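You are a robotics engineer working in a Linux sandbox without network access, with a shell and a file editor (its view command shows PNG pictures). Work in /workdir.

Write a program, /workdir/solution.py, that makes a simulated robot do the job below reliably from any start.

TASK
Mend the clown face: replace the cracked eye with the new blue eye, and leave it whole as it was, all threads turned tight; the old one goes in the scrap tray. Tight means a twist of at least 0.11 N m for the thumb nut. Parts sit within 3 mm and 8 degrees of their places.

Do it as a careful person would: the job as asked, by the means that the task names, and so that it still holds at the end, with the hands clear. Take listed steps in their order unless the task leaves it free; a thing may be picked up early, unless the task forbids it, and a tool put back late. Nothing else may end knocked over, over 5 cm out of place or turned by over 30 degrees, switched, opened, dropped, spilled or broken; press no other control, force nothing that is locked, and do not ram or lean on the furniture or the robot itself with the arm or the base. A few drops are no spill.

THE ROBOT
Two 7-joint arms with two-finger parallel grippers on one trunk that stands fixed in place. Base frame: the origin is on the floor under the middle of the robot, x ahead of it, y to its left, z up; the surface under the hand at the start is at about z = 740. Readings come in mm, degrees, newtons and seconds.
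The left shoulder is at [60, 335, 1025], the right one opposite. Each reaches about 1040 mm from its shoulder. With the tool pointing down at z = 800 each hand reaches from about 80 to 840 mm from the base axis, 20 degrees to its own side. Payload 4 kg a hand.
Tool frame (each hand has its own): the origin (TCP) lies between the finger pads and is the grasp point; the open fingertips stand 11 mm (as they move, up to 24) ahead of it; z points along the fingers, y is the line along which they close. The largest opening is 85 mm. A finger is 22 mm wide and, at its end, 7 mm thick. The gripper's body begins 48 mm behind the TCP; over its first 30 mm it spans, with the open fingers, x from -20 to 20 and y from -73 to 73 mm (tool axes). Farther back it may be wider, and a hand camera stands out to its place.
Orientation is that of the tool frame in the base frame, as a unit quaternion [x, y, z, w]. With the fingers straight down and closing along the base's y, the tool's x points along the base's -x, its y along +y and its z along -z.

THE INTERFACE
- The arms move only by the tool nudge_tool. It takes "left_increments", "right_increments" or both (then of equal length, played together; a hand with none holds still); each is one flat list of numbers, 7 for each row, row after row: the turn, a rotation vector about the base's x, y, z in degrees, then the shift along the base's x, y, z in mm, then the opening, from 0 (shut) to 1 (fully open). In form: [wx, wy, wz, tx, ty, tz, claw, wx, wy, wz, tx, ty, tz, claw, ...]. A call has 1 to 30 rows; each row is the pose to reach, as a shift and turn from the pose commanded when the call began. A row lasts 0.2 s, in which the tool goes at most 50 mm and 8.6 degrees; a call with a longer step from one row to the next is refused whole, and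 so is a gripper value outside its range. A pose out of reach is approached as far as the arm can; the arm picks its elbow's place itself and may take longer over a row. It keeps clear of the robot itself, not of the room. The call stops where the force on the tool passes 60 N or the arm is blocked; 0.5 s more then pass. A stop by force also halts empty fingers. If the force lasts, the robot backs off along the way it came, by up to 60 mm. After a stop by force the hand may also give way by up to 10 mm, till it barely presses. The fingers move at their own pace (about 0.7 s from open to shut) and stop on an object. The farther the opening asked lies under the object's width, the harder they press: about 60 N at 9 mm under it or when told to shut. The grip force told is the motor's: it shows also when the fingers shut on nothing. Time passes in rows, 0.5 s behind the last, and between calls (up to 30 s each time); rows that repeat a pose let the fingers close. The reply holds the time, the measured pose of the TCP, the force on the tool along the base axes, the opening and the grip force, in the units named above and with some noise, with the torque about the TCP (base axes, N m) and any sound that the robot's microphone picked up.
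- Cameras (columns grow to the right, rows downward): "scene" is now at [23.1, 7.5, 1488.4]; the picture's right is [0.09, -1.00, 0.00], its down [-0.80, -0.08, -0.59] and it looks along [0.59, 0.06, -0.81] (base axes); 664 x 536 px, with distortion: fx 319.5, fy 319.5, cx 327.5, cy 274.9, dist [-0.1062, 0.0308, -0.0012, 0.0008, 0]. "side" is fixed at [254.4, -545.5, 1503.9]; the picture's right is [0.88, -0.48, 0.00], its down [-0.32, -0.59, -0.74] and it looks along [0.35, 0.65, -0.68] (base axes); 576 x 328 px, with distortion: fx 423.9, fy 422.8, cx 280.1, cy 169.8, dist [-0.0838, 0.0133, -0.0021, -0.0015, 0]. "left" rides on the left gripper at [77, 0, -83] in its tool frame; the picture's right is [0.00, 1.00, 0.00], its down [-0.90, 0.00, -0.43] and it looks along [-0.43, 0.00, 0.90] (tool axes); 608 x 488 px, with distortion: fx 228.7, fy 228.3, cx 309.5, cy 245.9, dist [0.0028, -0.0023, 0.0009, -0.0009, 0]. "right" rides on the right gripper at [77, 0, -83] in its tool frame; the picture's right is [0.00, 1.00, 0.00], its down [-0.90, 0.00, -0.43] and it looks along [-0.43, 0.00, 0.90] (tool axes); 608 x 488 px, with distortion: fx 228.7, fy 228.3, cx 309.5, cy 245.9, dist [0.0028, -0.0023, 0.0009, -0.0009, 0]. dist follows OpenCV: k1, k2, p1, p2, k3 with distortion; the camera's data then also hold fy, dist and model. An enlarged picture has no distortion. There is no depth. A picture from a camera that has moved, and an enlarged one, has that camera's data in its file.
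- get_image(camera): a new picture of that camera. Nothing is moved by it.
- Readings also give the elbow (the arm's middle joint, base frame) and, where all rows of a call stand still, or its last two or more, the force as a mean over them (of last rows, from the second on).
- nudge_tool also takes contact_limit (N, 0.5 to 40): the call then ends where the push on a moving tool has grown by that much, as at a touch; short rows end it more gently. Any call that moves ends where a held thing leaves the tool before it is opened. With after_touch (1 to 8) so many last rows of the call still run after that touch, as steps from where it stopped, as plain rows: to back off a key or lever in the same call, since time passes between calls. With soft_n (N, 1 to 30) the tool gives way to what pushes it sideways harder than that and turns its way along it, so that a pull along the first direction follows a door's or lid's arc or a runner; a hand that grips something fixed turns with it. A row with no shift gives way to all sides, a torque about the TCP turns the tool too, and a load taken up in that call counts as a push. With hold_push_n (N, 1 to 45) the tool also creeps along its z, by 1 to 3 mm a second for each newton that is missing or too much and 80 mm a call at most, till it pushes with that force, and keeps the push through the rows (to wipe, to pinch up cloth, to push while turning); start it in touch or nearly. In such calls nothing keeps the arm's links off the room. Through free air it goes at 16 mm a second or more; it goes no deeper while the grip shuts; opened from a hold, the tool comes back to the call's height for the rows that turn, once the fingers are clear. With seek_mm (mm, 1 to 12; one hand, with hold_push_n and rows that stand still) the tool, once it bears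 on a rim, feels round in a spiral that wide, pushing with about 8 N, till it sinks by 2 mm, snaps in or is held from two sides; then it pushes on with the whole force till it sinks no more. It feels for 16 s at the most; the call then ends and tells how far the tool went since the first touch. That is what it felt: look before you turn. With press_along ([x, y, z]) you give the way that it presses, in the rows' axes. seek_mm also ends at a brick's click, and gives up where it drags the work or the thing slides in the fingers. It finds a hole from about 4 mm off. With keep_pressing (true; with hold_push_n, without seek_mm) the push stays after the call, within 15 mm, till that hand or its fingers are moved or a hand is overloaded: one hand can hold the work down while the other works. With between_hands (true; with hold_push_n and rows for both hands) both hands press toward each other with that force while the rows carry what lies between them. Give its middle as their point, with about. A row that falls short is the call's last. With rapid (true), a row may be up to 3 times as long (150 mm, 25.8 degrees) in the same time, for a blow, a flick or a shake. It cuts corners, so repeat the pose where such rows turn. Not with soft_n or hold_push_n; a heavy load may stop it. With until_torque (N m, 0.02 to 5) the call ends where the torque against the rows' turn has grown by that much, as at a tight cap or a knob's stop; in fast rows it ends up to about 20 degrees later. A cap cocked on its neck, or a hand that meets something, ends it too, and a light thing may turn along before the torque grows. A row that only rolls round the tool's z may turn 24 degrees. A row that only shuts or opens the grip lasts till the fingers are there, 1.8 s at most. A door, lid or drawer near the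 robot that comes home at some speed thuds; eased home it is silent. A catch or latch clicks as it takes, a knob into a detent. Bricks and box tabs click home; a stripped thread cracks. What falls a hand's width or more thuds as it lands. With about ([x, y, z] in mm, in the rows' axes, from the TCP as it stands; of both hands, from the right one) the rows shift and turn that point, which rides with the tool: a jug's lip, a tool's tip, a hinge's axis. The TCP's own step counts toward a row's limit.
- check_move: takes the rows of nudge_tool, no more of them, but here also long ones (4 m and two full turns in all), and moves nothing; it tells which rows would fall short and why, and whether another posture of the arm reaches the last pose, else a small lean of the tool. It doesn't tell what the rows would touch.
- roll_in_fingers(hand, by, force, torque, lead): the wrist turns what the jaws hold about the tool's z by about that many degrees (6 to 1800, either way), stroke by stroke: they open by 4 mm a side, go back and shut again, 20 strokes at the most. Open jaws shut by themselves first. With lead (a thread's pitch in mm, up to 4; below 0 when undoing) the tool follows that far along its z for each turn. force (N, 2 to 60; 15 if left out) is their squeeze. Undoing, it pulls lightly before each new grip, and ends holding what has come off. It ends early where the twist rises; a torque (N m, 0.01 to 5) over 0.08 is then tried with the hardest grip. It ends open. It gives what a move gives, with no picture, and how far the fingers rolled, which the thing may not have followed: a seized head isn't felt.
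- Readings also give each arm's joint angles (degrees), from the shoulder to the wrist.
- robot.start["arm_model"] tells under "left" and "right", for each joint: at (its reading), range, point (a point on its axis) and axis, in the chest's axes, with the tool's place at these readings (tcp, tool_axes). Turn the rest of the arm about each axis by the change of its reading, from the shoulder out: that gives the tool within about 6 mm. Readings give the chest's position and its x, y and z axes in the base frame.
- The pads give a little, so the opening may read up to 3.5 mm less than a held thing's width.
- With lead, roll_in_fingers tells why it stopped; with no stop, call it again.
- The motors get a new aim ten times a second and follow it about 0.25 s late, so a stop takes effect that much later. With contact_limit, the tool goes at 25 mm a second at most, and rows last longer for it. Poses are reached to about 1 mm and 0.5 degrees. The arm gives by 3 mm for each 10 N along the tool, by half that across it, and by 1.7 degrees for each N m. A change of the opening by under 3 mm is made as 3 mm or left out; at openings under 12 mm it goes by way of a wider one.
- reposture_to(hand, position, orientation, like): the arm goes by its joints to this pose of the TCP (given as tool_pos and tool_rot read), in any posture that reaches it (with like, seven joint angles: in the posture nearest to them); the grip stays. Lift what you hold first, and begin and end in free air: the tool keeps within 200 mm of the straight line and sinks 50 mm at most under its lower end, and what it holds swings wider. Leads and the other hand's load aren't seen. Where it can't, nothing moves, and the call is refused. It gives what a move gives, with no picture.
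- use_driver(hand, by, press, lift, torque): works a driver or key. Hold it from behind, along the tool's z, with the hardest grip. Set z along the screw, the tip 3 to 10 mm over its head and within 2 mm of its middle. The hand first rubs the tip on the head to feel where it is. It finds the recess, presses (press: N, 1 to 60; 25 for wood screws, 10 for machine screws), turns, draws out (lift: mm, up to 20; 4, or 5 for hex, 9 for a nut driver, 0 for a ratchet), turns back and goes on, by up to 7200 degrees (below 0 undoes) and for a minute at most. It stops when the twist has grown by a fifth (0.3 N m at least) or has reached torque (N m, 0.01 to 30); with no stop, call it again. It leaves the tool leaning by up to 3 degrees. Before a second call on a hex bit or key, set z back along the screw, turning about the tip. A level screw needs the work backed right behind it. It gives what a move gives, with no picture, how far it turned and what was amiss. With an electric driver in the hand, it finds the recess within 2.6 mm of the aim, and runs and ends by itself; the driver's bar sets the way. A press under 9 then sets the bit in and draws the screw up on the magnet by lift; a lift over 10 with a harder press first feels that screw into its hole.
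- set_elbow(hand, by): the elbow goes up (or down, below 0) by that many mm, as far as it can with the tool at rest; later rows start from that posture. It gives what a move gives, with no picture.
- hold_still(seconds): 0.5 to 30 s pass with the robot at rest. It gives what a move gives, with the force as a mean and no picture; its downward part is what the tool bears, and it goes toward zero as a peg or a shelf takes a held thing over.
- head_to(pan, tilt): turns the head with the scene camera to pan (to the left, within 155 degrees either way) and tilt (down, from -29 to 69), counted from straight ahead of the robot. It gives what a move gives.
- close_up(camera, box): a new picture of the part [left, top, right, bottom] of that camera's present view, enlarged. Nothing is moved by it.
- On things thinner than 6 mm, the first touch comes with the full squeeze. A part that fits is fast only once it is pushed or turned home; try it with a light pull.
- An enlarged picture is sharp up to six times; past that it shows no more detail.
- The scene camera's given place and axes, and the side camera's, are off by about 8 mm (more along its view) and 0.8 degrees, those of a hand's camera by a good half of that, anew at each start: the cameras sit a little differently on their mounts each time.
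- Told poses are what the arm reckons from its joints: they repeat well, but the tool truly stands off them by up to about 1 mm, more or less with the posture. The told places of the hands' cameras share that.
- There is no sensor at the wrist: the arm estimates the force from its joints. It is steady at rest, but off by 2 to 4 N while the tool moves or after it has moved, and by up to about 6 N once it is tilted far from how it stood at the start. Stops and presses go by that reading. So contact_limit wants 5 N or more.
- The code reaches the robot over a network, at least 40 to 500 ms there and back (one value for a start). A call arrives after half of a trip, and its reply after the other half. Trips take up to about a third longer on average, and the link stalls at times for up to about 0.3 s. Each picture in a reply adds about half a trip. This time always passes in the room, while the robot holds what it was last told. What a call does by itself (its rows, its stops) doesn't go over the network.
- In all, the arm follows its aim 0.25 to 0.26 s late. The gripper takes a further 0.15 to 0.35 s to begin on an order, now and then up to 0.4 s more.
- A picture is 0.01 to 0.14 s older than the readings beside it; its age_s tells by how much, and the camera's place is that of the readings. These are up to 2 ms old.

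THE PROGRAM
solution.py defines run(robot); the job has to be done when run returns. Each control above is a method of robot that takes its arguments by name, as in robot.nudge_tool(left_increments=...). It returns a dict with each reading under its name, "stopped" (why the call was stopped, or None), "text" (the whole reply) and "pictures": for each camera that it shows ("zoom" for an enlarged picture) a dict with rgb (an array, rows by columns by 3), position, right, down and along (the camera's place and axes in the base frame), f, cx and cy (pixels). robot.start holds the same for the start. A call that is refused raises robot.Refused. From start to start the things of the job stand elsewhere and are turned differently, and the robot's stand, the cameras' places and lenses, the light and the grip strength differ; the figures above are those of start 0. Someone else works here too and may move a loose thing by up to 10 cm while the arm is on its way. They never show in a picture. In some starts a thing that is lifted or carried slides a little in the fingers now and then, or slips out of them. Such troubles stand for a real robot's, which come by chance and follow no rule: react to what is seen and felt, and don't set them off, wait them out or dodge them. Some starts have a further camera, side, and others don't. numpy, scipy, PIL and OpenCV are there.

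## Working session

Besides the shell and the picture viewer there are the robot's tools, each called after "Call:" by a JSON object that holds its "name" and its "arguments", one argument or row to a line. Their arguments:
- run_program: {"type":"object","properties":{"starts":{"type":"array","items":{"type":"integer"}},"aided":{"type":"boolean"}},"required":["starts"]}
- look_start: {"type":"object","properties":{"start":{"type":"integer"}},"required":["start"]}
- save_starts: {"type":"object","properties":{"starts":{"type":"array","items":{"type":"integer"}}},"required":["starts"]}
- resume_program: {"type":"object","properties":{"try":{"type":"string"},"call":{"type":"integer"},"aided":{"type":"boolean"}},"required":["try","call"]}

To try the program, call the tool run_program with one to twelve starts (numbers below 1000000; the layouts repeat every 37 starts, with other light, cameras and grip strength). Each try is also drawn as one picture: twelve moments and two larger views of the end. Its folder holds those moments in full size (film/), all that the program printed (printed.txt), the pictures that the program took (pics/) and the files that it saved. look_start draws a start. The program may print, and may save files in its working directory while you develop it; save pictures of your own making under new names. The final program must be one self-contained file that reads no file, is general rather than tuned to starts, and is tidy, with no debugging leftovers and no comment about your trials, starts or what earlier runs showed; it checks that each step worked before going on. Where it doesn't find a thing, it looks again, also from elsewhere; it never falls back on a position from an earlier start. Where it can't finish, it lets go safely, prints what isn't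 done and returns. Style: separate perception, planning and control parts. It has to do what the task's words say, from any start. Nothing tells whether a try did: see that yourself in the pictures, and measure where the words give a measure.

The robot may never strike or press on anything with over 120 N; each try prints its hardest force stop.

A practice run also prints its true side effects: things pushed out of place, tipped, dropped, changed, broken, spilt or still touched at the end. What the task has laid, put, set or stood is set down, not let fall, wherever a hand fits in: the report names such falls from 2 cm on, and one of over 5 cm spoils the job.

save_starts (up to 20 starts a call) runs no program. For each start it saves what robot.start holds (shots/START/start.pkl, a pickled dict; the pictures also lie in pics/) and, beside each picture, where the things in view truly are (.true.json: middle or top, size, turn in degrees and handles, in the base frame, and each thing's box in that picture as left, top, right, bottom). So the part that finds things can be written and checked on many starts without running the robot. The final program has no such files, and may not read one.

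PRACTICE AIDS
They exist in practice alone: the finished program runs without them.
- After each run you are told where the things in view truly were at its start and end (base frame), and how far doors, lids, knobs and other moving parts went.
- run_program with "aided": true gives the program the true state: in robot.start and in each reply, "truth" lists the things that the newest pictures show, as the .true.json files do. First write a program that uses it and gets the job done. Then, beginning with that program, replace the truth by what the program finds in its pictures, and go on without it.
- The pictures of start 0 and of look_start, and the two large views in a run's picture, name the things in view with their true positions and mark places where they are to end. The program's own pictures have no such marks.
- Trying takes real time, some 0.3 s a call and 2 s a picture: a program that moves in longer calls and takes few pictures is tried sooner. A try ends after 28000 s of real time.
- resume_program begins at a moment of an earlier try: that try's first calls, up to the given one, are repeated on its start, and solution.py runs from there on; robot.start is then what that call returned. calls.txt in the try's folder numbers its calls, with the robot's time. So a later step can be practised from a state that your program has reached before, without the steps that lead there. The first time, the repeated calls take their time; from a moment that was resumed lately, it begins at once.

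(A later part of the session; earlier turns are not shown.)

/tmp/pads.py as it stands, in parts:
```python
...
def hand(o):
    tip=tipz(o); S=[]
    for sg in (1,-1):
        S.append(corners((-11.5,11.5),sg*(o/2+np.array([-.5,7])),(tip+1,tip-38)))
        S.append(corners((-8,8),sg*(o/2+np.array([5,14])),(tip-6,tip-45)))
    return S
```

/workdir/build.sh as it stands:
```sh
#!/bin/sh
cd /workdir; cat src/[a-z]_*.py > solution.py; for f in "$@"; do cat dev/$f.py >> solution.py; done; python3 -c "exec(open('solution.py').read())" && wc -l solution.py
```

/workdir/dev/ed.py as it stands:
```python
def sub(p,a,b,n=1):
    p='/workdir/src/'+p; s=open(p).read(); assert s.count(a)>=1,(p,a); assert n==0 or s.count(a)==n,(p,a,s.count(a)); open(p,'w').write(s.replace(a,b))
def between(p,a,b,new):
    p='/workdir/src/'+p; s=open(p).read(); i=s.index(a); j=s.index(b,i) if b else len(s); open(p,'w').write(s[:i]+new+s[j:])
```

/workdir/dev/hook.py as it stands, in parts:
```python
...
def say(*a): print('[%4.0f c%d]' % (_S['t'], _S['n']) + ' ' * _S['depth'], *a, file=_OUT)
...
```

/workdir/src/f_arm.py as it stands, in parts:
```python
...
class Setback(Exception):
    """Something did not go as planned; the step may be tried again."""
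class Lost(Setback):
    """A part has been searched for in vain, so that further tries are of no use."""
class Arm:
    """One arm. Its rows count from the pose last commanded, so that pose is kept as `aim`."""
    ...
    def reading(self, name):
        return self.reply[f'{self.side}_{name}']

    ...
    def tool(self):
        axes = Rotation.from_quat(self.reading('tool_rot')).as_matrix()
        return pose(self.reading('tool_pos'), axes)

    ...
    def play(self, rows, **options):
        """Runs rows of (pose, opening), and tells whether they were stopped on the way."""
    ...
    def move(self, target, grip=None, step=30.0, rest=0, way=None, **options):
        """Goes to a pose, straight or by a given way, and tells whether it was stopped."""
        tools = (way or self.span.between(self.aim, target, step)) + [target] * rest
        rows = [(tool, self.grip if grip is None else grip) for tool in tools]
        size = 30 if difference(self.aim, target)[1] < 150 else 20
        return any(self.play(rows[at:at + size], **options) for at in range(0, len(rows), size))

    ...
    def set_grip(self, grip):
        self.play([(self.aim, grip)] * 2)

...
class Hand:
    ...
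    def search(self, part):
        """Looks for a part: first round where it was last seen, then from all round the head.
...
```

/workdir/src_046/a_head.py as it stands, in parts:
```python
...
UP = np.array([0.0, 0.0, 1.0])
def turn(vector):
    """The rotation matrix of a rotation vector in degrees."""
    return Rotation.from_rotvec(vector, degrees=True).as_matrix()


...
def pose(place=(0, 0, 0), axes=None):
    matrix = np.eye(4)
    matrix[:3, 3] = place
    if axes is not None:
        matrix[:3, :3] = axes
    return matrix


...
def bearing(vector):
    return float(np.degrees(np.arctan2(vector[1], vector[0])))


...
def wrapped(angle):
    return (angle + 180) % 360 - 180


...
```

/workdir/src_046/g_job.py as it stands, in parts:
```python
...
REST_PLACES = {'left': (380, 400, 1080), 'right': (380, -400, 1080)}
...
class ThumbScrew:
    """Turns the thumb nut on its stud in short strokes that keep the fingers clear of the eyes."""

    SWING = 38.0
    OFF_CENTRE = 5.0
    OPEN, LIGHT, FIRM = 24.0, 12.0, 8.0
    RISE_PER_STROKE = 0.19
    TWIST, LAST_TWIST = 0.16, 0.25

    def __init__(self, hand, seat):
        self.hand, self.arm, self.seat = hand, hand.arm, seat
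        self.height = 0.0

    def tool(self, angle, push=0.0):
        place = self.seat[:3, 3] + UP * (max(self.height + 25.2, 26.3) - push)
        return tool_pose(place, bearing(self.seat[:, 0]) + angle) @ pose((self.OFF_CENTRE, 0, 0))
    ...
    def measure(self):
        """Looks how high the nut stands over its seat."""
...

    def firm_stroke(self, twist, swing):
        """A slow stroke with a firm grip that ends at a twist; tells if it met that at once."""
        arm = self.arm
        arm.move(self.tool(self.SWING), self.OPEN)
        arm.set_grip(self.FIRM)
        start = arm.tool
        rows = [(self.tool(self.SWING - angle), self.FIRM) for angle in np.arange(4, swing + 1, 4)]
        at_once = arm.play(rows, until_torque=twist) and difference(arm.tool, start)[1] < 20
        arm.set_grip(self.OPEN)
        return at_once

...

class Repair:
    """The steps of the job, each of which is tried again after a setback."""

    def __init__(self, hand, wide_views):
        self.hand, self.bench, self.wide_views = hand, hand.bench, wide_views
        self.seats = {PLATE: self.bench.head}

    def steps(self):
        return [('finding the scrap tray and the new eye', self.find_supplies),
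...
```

Call:
{"name": "resume_program", "arguments": {
  "try": "048_start162",
  "call": 283,
  "aided": true
}}

```text
start 162: the program ran to its end; ended at 591 s after 36 calls; force stops 0; side effects: mend nut is still touched; picture: runs/051_start162/film.png
truly, at the start (base frame, mm): blue eye middle [614.0, 103.0, 804.0], turned -90.0 degrees; blue eye middle [606.0, -18.0, 757.0], turned -109.0 degrees; face plate middle [605.0, 85.0, 818.0], turned -90.0 degrees; cracked eye middle [614.0, 67.0, 804.0], turned -90.0 degrees; mend scrap top [579.0, 246.0, 744.0], turned 142.0 degrees; pinned hair strip middle [485.0, 404.0, 756.0], turned 0.0 degrees; pinned hair strip middle [541.0, 404.0, 756.0], turned 0.0 degrees; pinned hair strip middle [597.0, 404.0, 756.0], turned 0.0 degrees; pinned hair strip middle [653.0, 404.0, 756.0], turned 0.0 degrees; scrap tray middle [579.0, 246.0, 751.0], turned 142.0 degrees; pinned hair strip middle [709.0, 404.0, 756.0], turned 0.0 degrees; pinned hair strip middle [765.0, 404.0, 756.0], turned 0.0 degrees; purple doll t-shirt middle [633.0, -402.0, 761.0], its own corners (two of the hem, then the upper outer ends) [[572.0, -481.0, 742.0], [622.0, -466.0, 762.0], [727.0, -481.0, 743.0], [596.0, -309.0, 741.0]], the middle of its top edge [720.0, -431.0, 748.0], 26% lying open
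truly, at the end (base frame, mm): blue eye middle [614.0, 103.0, 804.0], turned -90.0 degrees; blue eye middle [615.0, 67.0, 804.0], turned -148.0 degrees; eye clamp middle [602.0, 85.0, 798.0], turned -89.0 degrees; thumb nut middle [584.0, 85.0, 808.0], turned -72.0 degrees; face plate middle [434.0, 85.0, 766.0], turned -90.0 degrees; cracked eye middle [578.0, 246.0, 761.0], turned -49.0 degrees; mend scrap top [579.0, 246.0, 744.0], turned 142.0 degrees; scrap tray middle [579.0, 246.0, 751.0], turned 142.0 degrees; leaflet middle [884.0, 12.0, 873.0], turned -86.0 degrees; pinned hair strip middle [597.0, 404.0, 756.0], turned 0.0 degrees; pinned hair strip middle [541.0, 404.0, 756.0], turned 0.0 degrees; pinned hair strip middle [653.0, 404.0, 756.0], turned 0.0 degrees; pinned hair strip middle [485.0, 404.0, 756.0], turned 0.0 degrees; pinned hair strip middle [709.0, 404.0, 756.0], turned 0.0 degrees; pinned hair strip middle [765.0, 404.0, 756.0], turned 0.0 degrees
grip 24 start [(-101.0, 807.0)] Tz0 -0.14 1:0.8/-0.14 2:1.8/-0.17 3:2.8/-0.12 4:3.7/-0.06
grip 8 start [(-101.0, 807.0)] Tz0 -0.16 1:0.4/-0.26[(-101.0, 807.0)] 2:1.3/-0.36[(-100.0, 807.0)] 3:2.2/-0.29[(-99.0, 807.0)] 4:3.4/-0.32[(-98.0, 807.0)] 6:5.3/-0.26[(-97.0, 807.0)] 9:8.5/-0.26[(-93.0, 807.0)] 12:11.7/-0.19[(-90.0, 808.0)] 15:14.7/-0.25[(-87.0, 808.0)] 18:17.8/-0.31[(-84.0, 808.0)] 21:20.8/-0.25[(-81.0, 808.0)] 24:23.8/-0.09[(-78.0, 808.0)] 27:26.9/-0.04[(-75.0, 808.0)] 30:30.0/-0.07[(-72.0, 808.0)]
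```

```bash
cd /workdir; grep -B6 -A12 " tighten" runs/048_start226/out.txt | cut -c1-220
cat > dev/x.py <<'E'
def _run(robot):
    arms = {side: Arm(robot, side) for side in REST_PLACES}
    a = min(arms.values(), key=lambda a: a.tool[2, 3])
    def nut():
        r = robot.close_up(camera=a.side, box=[250, 250, 350, 330])
        return [t for t in r.get('truth', []) if 'nut' in t['name']]
    print(nut())
    base = a.aim
    about = base @ pose((-5, 0, 0))
    def at(angle): return pose(about[:3, 3], turn(UP * angle) @ about[:3, :3]) @ pose((5, 0, 0))
    def sweep(grip, first, last, step):
        a.move(at(first), 24, rest=2)
        a.set_grip(grip)
        out = ['grip %s %.0fN yaw %s Tz0 %.2f' % (grip, a.reading('grip_force'), nut()[0]['yaw'], a.reading('ft_torque')[2])]
        for angle in np.arange(first + step, last + step / 2, step):
            a.play([(at(angle), grip)])
            out.append('%.0f:%.2f/%.0f' % (angle, a.reading('ft_torque')[2], nut()[0]['yaw']))
        a.set_grip(24)
        say(' '.join(out))
    sweep(24, 10, -30, -2)
    sweep(8, 10, -30, -2)
    sweep(8, 10, -30, -2)
    sweep(24, -30, 20, 2)
    sweep(8, -30, 30, 2)
    sweep(8, 20, -60, -2)
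    sweep(8, -30, 30, 2)
E
./build.sh hook x; rm -f out.txt
```

```text
[ 447 c264]   = measure  None h=3.21 err[-0.3  0.9 -0.8] yaw73.0 tilt0
[ 460 c267]   = measure  None h=2.66 err[-0.3  0.9 -0.3] yaw-152.0 tilt0
[ 472 c270]   = measure  None h=1.70 err[-0.3  0.9 -0.3] yaw-3.0 tilt0
[ 484 c273]   = measure  None h=1.80 err[-0.3  0.9 -0.2] yaw133.0 tilt0
[ 496 c276]   = measure  None h=0.80 err[-0.3  0.9 -0.2] yaw-81.0 tilt0
[ 507 c279]   = measure  None h=0.06 err[-0.3  0.9 -0.9] yaw74.0 tilt0
[ 507 c279]  tighten 
[ 513 c282]     > nudge_tool stopped in row 8 (left hand): the torque grew by the amount asked [579.0, 34.7, 827.5] F [0.3, 0.4, -1.1] Tz 0.03 o 18.2 g 31.3 yaw 12.7
[ 520 c286]     > nudge_tool stopped in row 9 (left hand): the torque grew by the amount asked [578.6, 34.9, 828.4] F [-1.3, 2.4, 0.1] Tz -0.05 o 17.6 g 28.0 yaw 8.0
[ 526 c290]     > nudge_tool stopped in row 2 (left hand): the torque grew by the amount asked [579.9, 32.8, 828.0] F [-0.9, 0.6, -0.6] Tz 0.01 o 18.9 g 33.2 yaw 38.0
[ 530 c294]     > nudge_tool stopped in row 2 (left hand): the torque grew by the amount asked [580.0, 32.9, 828.1] F [-1.7, 1.1, -1.4] Tz -0.08 o 18.9 g 34.1 yaw 37.7
[ 535 c298]     > nudge_tool stopped in row 2 (left hand): the torque grew by the amount asked [579.8, 32.9, 828.3] F [-0.2, 1.7, -2.4] Tz -0.06 o 18.9 g 33.7 yaw 37.3
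[ 542 c302]     > nudge_tool  [579.1, 34.3, 827.8] F [-1.5, 1.3, -0.3] Tz 0.02 o 18.2 g 33.5 yaw 18.1
[ 543 c304]   = measure  None h=-0.07 err[-0.3  0.9 -0.1] yaw30.0 tilt0
[ 543 c304] fit_plate 
[ 543 c304]  bring face plate Seat
[ 543 c305]   = first_in_reach  Plan(0.01 P[596.4  35.8 852.4][-0. -0.  0.]) 
[ 543 c305]   take face plate P[-7.9  0.  59. ][ 0. -0.  0.]
[ 548 c309]    = refine face plate Fit(0.88 P[434.3  35.3 739.7] h-0.1 t0.0) err[0.7 0.3 0.1] yaw-91.0 tilt0
2113 solution.py
```

Call:
{"name": "resume_program", "arguments": {
  "try": "048_start226",
  "call": 303,
  "aided": true
}}

```text
start 226: the program ran to its end; ended at 761 s after 399 calls; force stops 0; side effects: none; picture: runs/052_start226/film.png
truly, at the start (base frame, mm): blue eye middle [614.0, 53.0, 804.0], turned -90.0 degrees; blue eye middle [562.0, 183.0, 757.0], turned 152.0 degrees; face plate middle [605.0, 35.0, 818.0], turned -90.0 degrees; cracked eye middle [614.0, 17.0, 804.0], turned -90.0 degrees; mend scrap top [528.0, -114.0, 744.0], turned -97.0 degrees; pinned hair strip middle [485.0, 354.0, 756.0], turned 0.0 degrees; pinned hair strip middle [541.0, 354.0, 756.0], turned 0.0 degrees; pinned hair strip middle [597.0, 354.0, 756.0], turned 0.0 degrees; scrap tray middle [528.0, -114.0, 751.0], turned -97.0 degrees; pinned hair strip middle [653.0, 354.0, 756.0], turned 0.0 degrees; pinned hair strip middle [709.0, 354.0, 756.0], turned 0.0 degrees; pinned hair strip middle [765.0, 354.0, 756.0], turned 0.0 degrees; leaflet middle [830.0, -28.0, 873.0], turned -106.0 degrees
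truly, at the end (base frame, mm): blue eye middle [614.0, 53.0, 804.0], turned -90.0 degrees; blue eye middle [614.0, 17.0, 804.0], turned -148.0 degrees; eye clamp middle [602.0, 35.0, 798.0], turned -89.0 degrees; thumb nut middle [584.0, 35.0, 808.0], turned 69.0 degrees; face plate middle [434.0, 35.0, 766.0], turned -91.0 degrees; cracked eye middle [530.0, -114.0, 761.0], turned -146.0 degrees; mend scrap top [528.0, -114.0, 744.0], turned -97.0 degrees; scrap tray middle [528.0, -114.0, 751.0], turned -97.0 degrees; leaflet middle [830.0, -28.0, 873.0], turned -106.0 degrees; pinned hair strip middle [597.0, 354.0, 756.0], turned 0.0 degrees; pinned hair strip middle [541.0, 354.0, 756.0], turned 0.0 degrees; pinned hair strip middle [653.0, 354.0, 756.0], turned 0.0 degrees; pinned hair strip middle [485.0, 354.0, 756.0], turned 0.0 degrees; pinned hair strip middle [709.0, 354.0, 756.0], turned 0.0 degrees; pinned hair strip middle [765.0, 354.0, 756.0], turned 0.0 degrees
[{'name': 'thumb nut', 'centre': [584.0, 35.0, 807.0], 'size': [19.0, 19.0, 11.0], 'yaw': 30.0, 'tilt': 0, 'foot_top_z': [802.0, 813.0]}]
```

```bash
cd /workdir; grep -v ">" runs/052_start226/out.txt
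```

```text
[ 567 c45] grip 24 0N yaw 30.0 Tz0 0.00 8:0.03/30 6:0.08/30 4:0.03/30 2:0.00/30 0:0.01/30 -2:0.06/30 -4:0.00/30 -6:0.01/30 -8:0.03/30 -10:0.01/30 -12:0.06/30 -14:0.02/30 -16:0.07/30 -18:0.08/30 -20:0.00/30 -22:0.04/30 -24:0.00/30 -26:-0.01/30 -28:0.04/30 -30:0.05/30
[ 592 c89] grip 8 34N yaw 30.0 Tz0 0.01 8:0.15/30 6:0.07/30 4:0.08/30 2:0.07/30 0:0.10/30 -2:0.04/30 -4:0.08/30 -6:0.02/30 -8:0.01/30 -10:0.08/30 -12:0.24/30 -14:0.39/29 -16:0.31/28 -18:0.22/26 -20:0.40/25 -22:0.47/24 -24:0.33/23 -26:0.29/23 -28:0.25/23 -30:0.28/22
[ 618 c133] grip 8 34N yaw 22.0 Tz0 -0.01 8:0.15/22 6:0.14/22 4:0.18/22 2:0.20/22 0:0.16/22 -2:0.08/22 -4:0.07/22 -6:0.10/22 -8:0.11/22 -10:0.05/22 -12:-0.02/22 -14:-0.09/22 -16:0.04/22 -18:0.16/22 -20:0.28/22 -22:0.25/22 -24:0.37/22 -26:0.28/21 -28:0.22/21 -30:0.29/21
[ 646 c187] grip 24 0N yaw 21.0 Tz0 0.00 -28:0.01/21 -26:0.06/21 -24:0.17/21 -22:0.05/21 -20:-0.05/21 -18:0.03/21 -16:-0.02/21 -14:0.06/21 -12:0.00/21 -10:0.04/21 -8:-0.03/21 -6:-0.05/21 -4:0.07/21 -2:0.10/21 0:0.13/21 2:0.01/21 4:0.09/21 6:-0.04/21 8:0.07/21 10:-0.06/21 12:0.03/21 14:-0.01/21 16:0.01/21 18:-0.02/21 20:0.12/21
[ 681 c251] grip 8 29N yaw 21.0 Tz0 0.07 -28:0.06/21 -26:-0.01/21 -24:0.11/21 -22:0.03/21 -20:-0.08/21 -18:-0.14/21 -16:-0.25/21 -14:-0.34/22 -12:-0.27/22 -10:-0.29/22 -8:-0.26/23 -6:-0.28/23 -4:-0.18/23 -2:-0.26/24 0:-0.19/24 2:-0.21/24 4:-0.19/24 6:-0.07/24 8:-0.07/25 10:-0.10/25 12:-0.12/25 14:-0.11/25 16:-0.16/25 18:-0.09/25 20:0.02/25 22:0.03/25 24:0.17/25 26:0.11/25 28:0.01/25 30:-0.21/25
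[ 726 c335] grip 8 32N yaw 25.0 Tz0 0.07 18:0.30/25 16:0.30/25 14:0.25/25 12:0.26/24 10:0.27/24 8:0.21/24 6:0.16/24 4:0.22/24 2:0.15/24 0:0.17/24 -2:0.16/24 -4:0.03/24 -6:0.06/24 -8:0.01/24 -10:0.03/24 -12:-0.11/24 -14:0.10/24 -16:0.09/24 -18:0.09/24 -20:0.30/23 -22:0.34/23 -24:0.32/23 -26:0.30/22 -28:0.21/22 -30:0.33/22 -32:0.25/22 -34:0.29/21 -36:0.22/21 -38:0.19/21 -40:0.22/21 -42:0.20/21 -44:0.16/21 -46:0.27/21 -48:0.27/21 -50:0.12/21 -52:0.07/21 -54:0.09/21 -56:0.00/21 -58:-0.17/21 -60:-0.09/21
[ 761 c399] grip 8 31N yaw 21.0 Tz0 0.17 -28:0.00/21 -26:0.01/21 -24:0.06/21 -22:-0.05/21 -20:-0.14/21 -18:-0.19/21 -16:-0.20/21 -14:-0.30/22 -12:-0.12/24 -10:-0.26/25 -8:-0.29/27 -6:-0.17/29 -4:-0.17/31 -2:-0.11/33 0:-0.04/35 2:-0.07/37 4:-0.08/40 6:-0.11/42 8:-0.12/44 10:0.03/47 12:0.06/49 14:0.04/51 16:-0.05/53 18:-0.03/56 20:0.07/58 22:0.15/60 24:0.02/62 26:-0.03/64 28:-0.03/66 30:0.01/69
[ 761 c399] end
```

```bash
cd /workdir; grep -A12 " tighten" runs/048_start166/out.txt | cut -c1-220 | head -8;  grep -A4 " undo" runs/048_start166/out.txt | cut -c1-220 | head -8
cat > dev/x.py <<'E'
def _run(robot):
    arms = {side: Arm(robot, side) for side in REST_PLACES}
    a = min(arms.values(), key=lambda a: a.tool[2, 3])
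    def nut():
        r = robot.close_up(camera=a.side, box=[250, 250, 350, 330])
        return [t for t in r.get('truth', []) if 'nut' in t['name']]
    base = a.aim
    about = base @ pose((-5, 0, 0))
    y0 = bearing(base[:, 1]) - 90
    def at(angle): return pose(about[:3, 3], turn(UP * (angle - y0)) @ about[:3, :3]) @ pose((5, 0, 0))
    def sweep(grip, first, last, step):
        a.move(at(first), 24, rest=2)
        a.set_grip(grip)
        out = ['grip %s %.0fN yaw %s Tz0 %.2f' % (grip, a.reading('grip_force'), nut()[0]['yaw'], a.reading('ft_torque')[2])]
        for angle in np.arange(first + step, last + step / 2, step):
            a.play([(at(angle), grip)])
            out.append('%.0f:%.2f/%.0f' % (angle, a.reading('ft_torque')[2], nut()[0]['yaw']))
        a.set_grip(24)
        say(' '.join(out))
    sweep(8, 38, -38, -4)
    sweep(0, 38, -38, -4)
    sweep(0, 30, -38, -4)
    sweep(0, -38, 38, 4)
    sweep(0, -38, 38, 4)
E
./build.sh hook x; rm -f out.txt
```

```text
[ 524 c273]  tighten 
[ 528 c276]     > nudge_tool stopped in row 2 (left hand): the torque grew by the amount asked [680.2, 83.6, 827.0] F [-0.5, -0.2, -0.8] Tz -0.26 o 18.6 g 57.4 yaw 35.9
[ 533 c280]     > nudge_tool stopped in row 2 (left hand): the torque grew by the amount asked [679.5, 83.1, 828.2] F [0.4, 0.4, -1.0] Tz -0.29 o 18.6 g 65.2 yaw 37.1
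[ 538 c284]     > nudge_tool stopped in row 5 (left hand): the torque grew by the amount asked [679.6, 84.5, 827.9] F [0.2, 0.1, -1.7] Tz -0.32 o 17.5 g 51.3 yaw 25.3
[ 544 c288]     > nudge_tool stopped in row 5 (left hand): the torque grew by the amount asked [679.7, 84.6, 827.9] F [0.0, 0.4, -0.7] Tz -0.16 o 17.5 g 60.9 yaw 21.6
[ 545 c290]   = measure  None h=-0.08 err[ 0.2  1.3 -0.3] yaw-45.0 tilt0
[ 545 c290] fit_plate 
[ 545 c290]  bring face plate Seat
[ 106 c84] undo 
[ 110 c87]  = measure  None h=-0.01 err[ 0.2  1.3 -0.3] yaw-90.0 tilt0
[ 112 c88]  = feel_toward  -1.09 
[ 125 c91]  = measure  None h=1.09 err[ 0.2  1.3 -0.2] yaw125.0 tilt0
[ 138 c94]  = measure  None h=1.82 err[ 0.2  1.3 -0.4] yaw-12.0 tilt0
2111 solution.py
```

Call:
{"name": "resume_program", "arguments": {
  "try": "048_start166",
  "call": 289,
  "aided": true
}}

```text
start 166: the program ran to its end; ended at 670 s after 206 calls; force stops 0; side effects: none; picture: runs/053_start166/film.png
truly, at the start (base frame, mm): blue eye middle [714.0, 103.0, 804.0], turned -90.0 degrees; blue eye middle [694.0, -32.0, 757.0], turned 84.0 degrees; face plate middle [705.0, 85.0, 818.0], turned -90.0 degrees; mend scrap top [527.0, 29.0, 744.0], turned -60.0 degrees; scrap tray middle [527.0, 29.0, 751.0], turned -60.0 degrees; pinned hair strip middle [585.0, 404.0, 756.0], turned 0.0 degrees; pinned hair strip middle [641.0, 404.0, 756.0], turned 0.0 degrees
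truly, at the end (base frame, mm): blue eye middle [714.0, 103.0, 804.0], turned -91.0 degrees; blue eye middle [714.0, 67.0, 804.0], turned 144.0 degrees; eye clamp middle [702.0, 85.0, 798.0], turned -90.0 degrees; thumb nut middle [684.0, 85.0, 808.0], turned 91.0 degrees; face plate middle [545.0, 186.0, 766.0], turned -88.0 degrees; cracked eye middle [528.0, 29.0, 761.0], turned -150.0 degrees; mend scrap top [527.0, 29.0, 744.0], turned -60.0 degrees; scrap tray middle [527.0, 29.0, 751.0], turned -60.0 degrees; leaflet middle [903.0, -42.0, 873.0], turned -94.0 degrees; pinned hair strip middle [697.0, 404.0, 756.0], turned 0.0 degrees; pinned hair strip middle [641.0, 404.0, 756.0], turned 0.0 degrees; pinned hair strip middle [753.0, 404.0, 756.0], turned 0.0 degrees; pinned hair strip middle [585.0, 404.0, 756.0], turned 0.0 degrees; pinned hair strip middle [809.0, 404.0, 756.0], turned 0.0 degrees; pinned hair strip middle [865.0, 404.0, 756.0], turned 0.0 degrees
```

```bash
cd /workdir; cat runs/053_start166/out.txt | cut -c1-420
```

```text
[ 570 c42] grip 8 66N yaw -45.0 Tz0 -0.06 34:0.02/-45 30:-0.03/-45 26:0.11/-45 22:0.30/-45 18:0.57/-46 14:0.70/-49 10:0.57/-52 6:0.52/-54 2:0.60/-54 -2:0.47/-55 -6:0.38/-55 -10:0.15/-55 -14:0.15/-55 -18:0.13/-55 -22:0.03/-55 -26:-0.14/-55 -30:-0.08/-55 -34:0.23/-55 -38:0.57/-56
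[ 596 c84] grip 0 66N yaw -56.0 Tz0 0.04 34:0.24/-56 30:0.12/-56 26:0.17/-56 22:0.08/-56 18:-0.18/-56 14:-0.01/-56 10:0.19/-56 6:0.42/-57 2:0.58/-57 -2:0.48/-58 -6:0.40/-58 -10:0.38/-59 -14:0.30/-59 -18:0.20/-59 -22:0.18/-59 -26:-0.09/-59 -30:-0.17/-59 -34:-0.01/-59 -38:0.39/-59
[ 620 c122] grip 0 66N yaw -59.0 Tz0 -0.10 26:0.22/-59 22:0.11/-59 18:0.06/-59 14:-0.06/-59 10:0.07/-59 6:0.32/-59 2:0.44/-60 -2:0.42/-60 -6:0.48/-61 -10:0.49/-61 -14:0.46/-61 -18:0.29/-61 -22:0.15/-61 -26:0.14/-61 -30:-0.03/-61 -34:-0.11/-61 -38:0.25/-61
[ 643 c164] grip 0 66N yaw -61.0 Tz0 -0.09 -34:-0.51/-61 -30:-0.45/-58 -26:-0.56/-54 -22:-0.44/-50 -18:-0.29/-46 -14:-0.33/-42 -10:-0.26/-38 -6:-0.28/-34 -2:-0.17/-29 2:-0.18/-25 6:-0.18/-20 10:-0.10/-16 14:-0.13/-12 18:-0.05/-7 22:-0.05/-3 26:0.00/2 30:-0.07/6 34:-0.04/10 38:-0.13/14
[ 670 c206] grip 0 66N yaw 14.0 Tz0 0.03 -34:-0.02/18 -30:0.02/22 -26:0.00/26 -22:-0.05/30 -18:-0.04/34 -14:-0.09/38 -10:-0.01/42 -6:-0.11/46 -2:0.00/50 2:-0.12/54 6:-0.16/58 10:-0.02/62 14:0.02/66 18:0.04/70 22:0.06/74 26:0.04/79 30:0.06/83 34:0.04/87 38:-0.06/91
[ 670 c206] end
```

```bash
cd /workdir; cat > /tmp/tg.py <<'E'
import glob,re
for d in sorted(glob.glob('runs/0[34]*/out.txt')):
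    L=open(d).read().split('\n')
    for i,l in enumerate(L):
        if l.strip().endswith('tighten'):
            seq=[];g=0
            prev=[x for x in L[max(0,i-3):i] if 'measure' in x]
            for x in L[i+1:]:
                if '> nudge' not in x: break
                m=re.search(r'g ([\d.]+) yaw (-?[\d.]+)',x); y=(float(m[2])+180)%360-180; g=max(g,float(m[1]))
                seq.append('%d'%(38-y) if 'stopped' in x else '-')
            print(d[5:-8].replace('start',''),'g%d'%g,' '.join(seq))
E
python3 /tmp/tg.py | column -c 200
```

```text
bash: column: command not found
Exception ignored on flushing sys.stdout:
BrokenPipeError: [Errno 32] Broken pipe
```

```bash
cd /workdir; python3 /tmp/tg.py | paste - - | cut -c1-160
```

```text
037_37 g46 - - 37 4 1 1 4	037_38 g48 - 56 4 2 3 7
037_40 g56 - 55 - 46 4 2 2 4	037_42 g30 - 2 0 1 3
037_44 g51 - 53 19 2 2 6	037_46 g38 - 71 2 5 0 1
037_48 g41 - 51 6 1 1 3	037_50 g47 6 - - 3 4 0 6
037_53 g64 - 63 6 7 4 15	037_54 g42 7 - 45 16 4 19 3
037_55 g41 - 71 15 17 17 17	041_56 g43 50 40 - - - - 4 4 4 4
041_76 g36 0 0 0 0	041_78 g44 11 69 0 22 0 2 27 0 0 0 -
041_80 g35 - 74 - - 60 25 0 0 0 -	041_82 g46 9 10 9 12
041_84 g40 - - - 39 - 3 8 10 18	041_86 g35 0 0 0 0
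041_88 g47 - 59 3 2 2 4	041_89 g36 - 51 3 1 1 4
041_90 g47 - 49 2 1 2 3	041_92 g63 - 58 2 3 3 5
046_115 g54 1 1 3 -	046_149 g43 - 41 31 4 0 0 0
046_151 g60 39 51 22 35 7 0 1 2	046_161 g45 0 0 0 0
046_162 g40 23 - 11 7 - 0 0 -1 -	046_187 g54 45 18 - 0 0 0 1
046_192 g34 1 1 1 3	046_198 g49 12 17 0 15
046_230 g47 23 - - 39 3 0 0 1	046_235 g33 0 0 0 2
046_91 g39 - - 18 36 0 1 0 1	048_119 g32 - - 14 3 10 7
048_120 g49 63 18 19 18 0 17 18	048_129 g50 8 9 6 11
048_158 g57 0 0 0 0	048_162 g39 0 0 0 -
048_166 g65 2 0 12 16	048_167 g43 0 0 0 -
048_187 g50 0 0 0 0	048_226 g34 25 30 0 0 0 -
048_236 g47 11 10 9 8	048_240 g39 7 7 7 8
048_55 g42 9 6 13 -	
```

```bash
cd /workdir; python3 - <<'E'
exec(open('/workdir/dev/ed.py').read())
sub('g_job.py','TWIST, LAST_TWIST = 0.16, 0.25','TWIST, LEAST_TWIST = 0.28, 0.18')
between('g_job.py','    def firm_stroke(self, twist, swing):','class Repair:','''    def firm_stroke(self, first, twist):
        """A slow clockwise stroke with a firm grip; tells whether it was stopped by that twist."""
        arm = self.arm
        arm.move(self.tool(first), self.OPEN)
        arm.set_grip(self.FIRM)
        angles = np.arange(first, -self.SWING, -4) - 4
        stopped = arm.play([(self.tool(angle), self.FIRM) for angle in angles], until_torque=twist)
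        arm.set_grip(self.OPEN)
        return stopped

    def tighten(self):
        """Turns on until the twist stops three strokes in a row, each from another grip on the rim.

        One stop alone proves little, since the torque reading wavers. Weak fingers may slip round
        the seated nut short of the full twist, so the later strokes ask for less.
        """
        stops = 0
        for count, twist in enumerate([self.TWIST] * 15 + [self.LEAST_TWIST] * 9):
            stops = stops + 1 if self.firm_stroke(self.SWING - 15 * (count % 3), twist) else 0
            if stops == 3:
                break
        self.measure()
        if stops < 3 or self.height > 1.2:
            raise Setback('the thumb nut does not get tight')


''')
E
sed -n '/def firm_stroke/,/^class Repair/p' src/g_job.py; awk 'length>100' src/*.py
cat > dev/x.py <<'E'
def _probe(self):
    """dev: measure how tight the nut is, by undoing it slowly; then stop."""
    a, s = self.hand.arm, self.screw
    def nut():
        r = a.robot.close_up(camera=a.side, box=[250, 250, 350, 330])
        return [t for t in r.get('truth', []) if 'nut' in t['name']][0]['yaw']
    for grip, first, last, step in ((24, -30, -10, 4), (0, -36, 38, 2)):
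        a.move(s.tool(first), 24, rest=2)
        a.set_grip(grip)
        out = ['PROBE grip %.0fN yaw %s' % (a.reading('grip_force'), nut())]
        y0 = nut()
        for angle in np.arange(first + step, last + step / 2, step):
            a.play([(s.tool(angle), grip)])
            out.append('%.0f:%.2f' % (wrapped(nut() - y0), a.reading('ft_torque')[2]))
        a.set_grip(24)
        say(' '.join(out))
    raise Lost('probe done')
Repair.fit_plate = _probe
E
./build.sh hook x; rm -f out.txt
```

```text
    def firm_stroke(self, first, twist):
        """A slow clockwise stroke with a firm grip; tells whether it was stopped by that twist."""
        arm = self.arm
        arm.move(self.tool(first), self.OPEN)
        arm.set_grip(self.FIRM)
        angles = np.arange(first, -self.SWING, -4) - 4
        stopped = arm.play([(self.tool(angle), self.FIRM) for angle in angles], until_torque=twist)
        arm.set_grip(self.OPEN)
        return stopped

    def tighten(self):
        """Turns on until the twist stops three strokes in a row, each from another grip on the rim.

        One stop alone proves little, since the torque reading wavers. Weak fingers may slip round
        the seated nut short of the full twist, so the later strokes ask for less.
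        """
        stops = 0
        for count, twist in enumerate([self.TWIST] * 15 + [self.LEAST_TWIST] * 9):
            stops = stops + 1 if self.firm_stroke(self.SWING - 15 * (count % 3), twist) else 0
            if stops == 3:
                break
        self.measure()
        if stops < 3 or self.height > 1.2:
            raise Setback('the thumb nut does not get tight')


class Repair:
2103 solution.py
```

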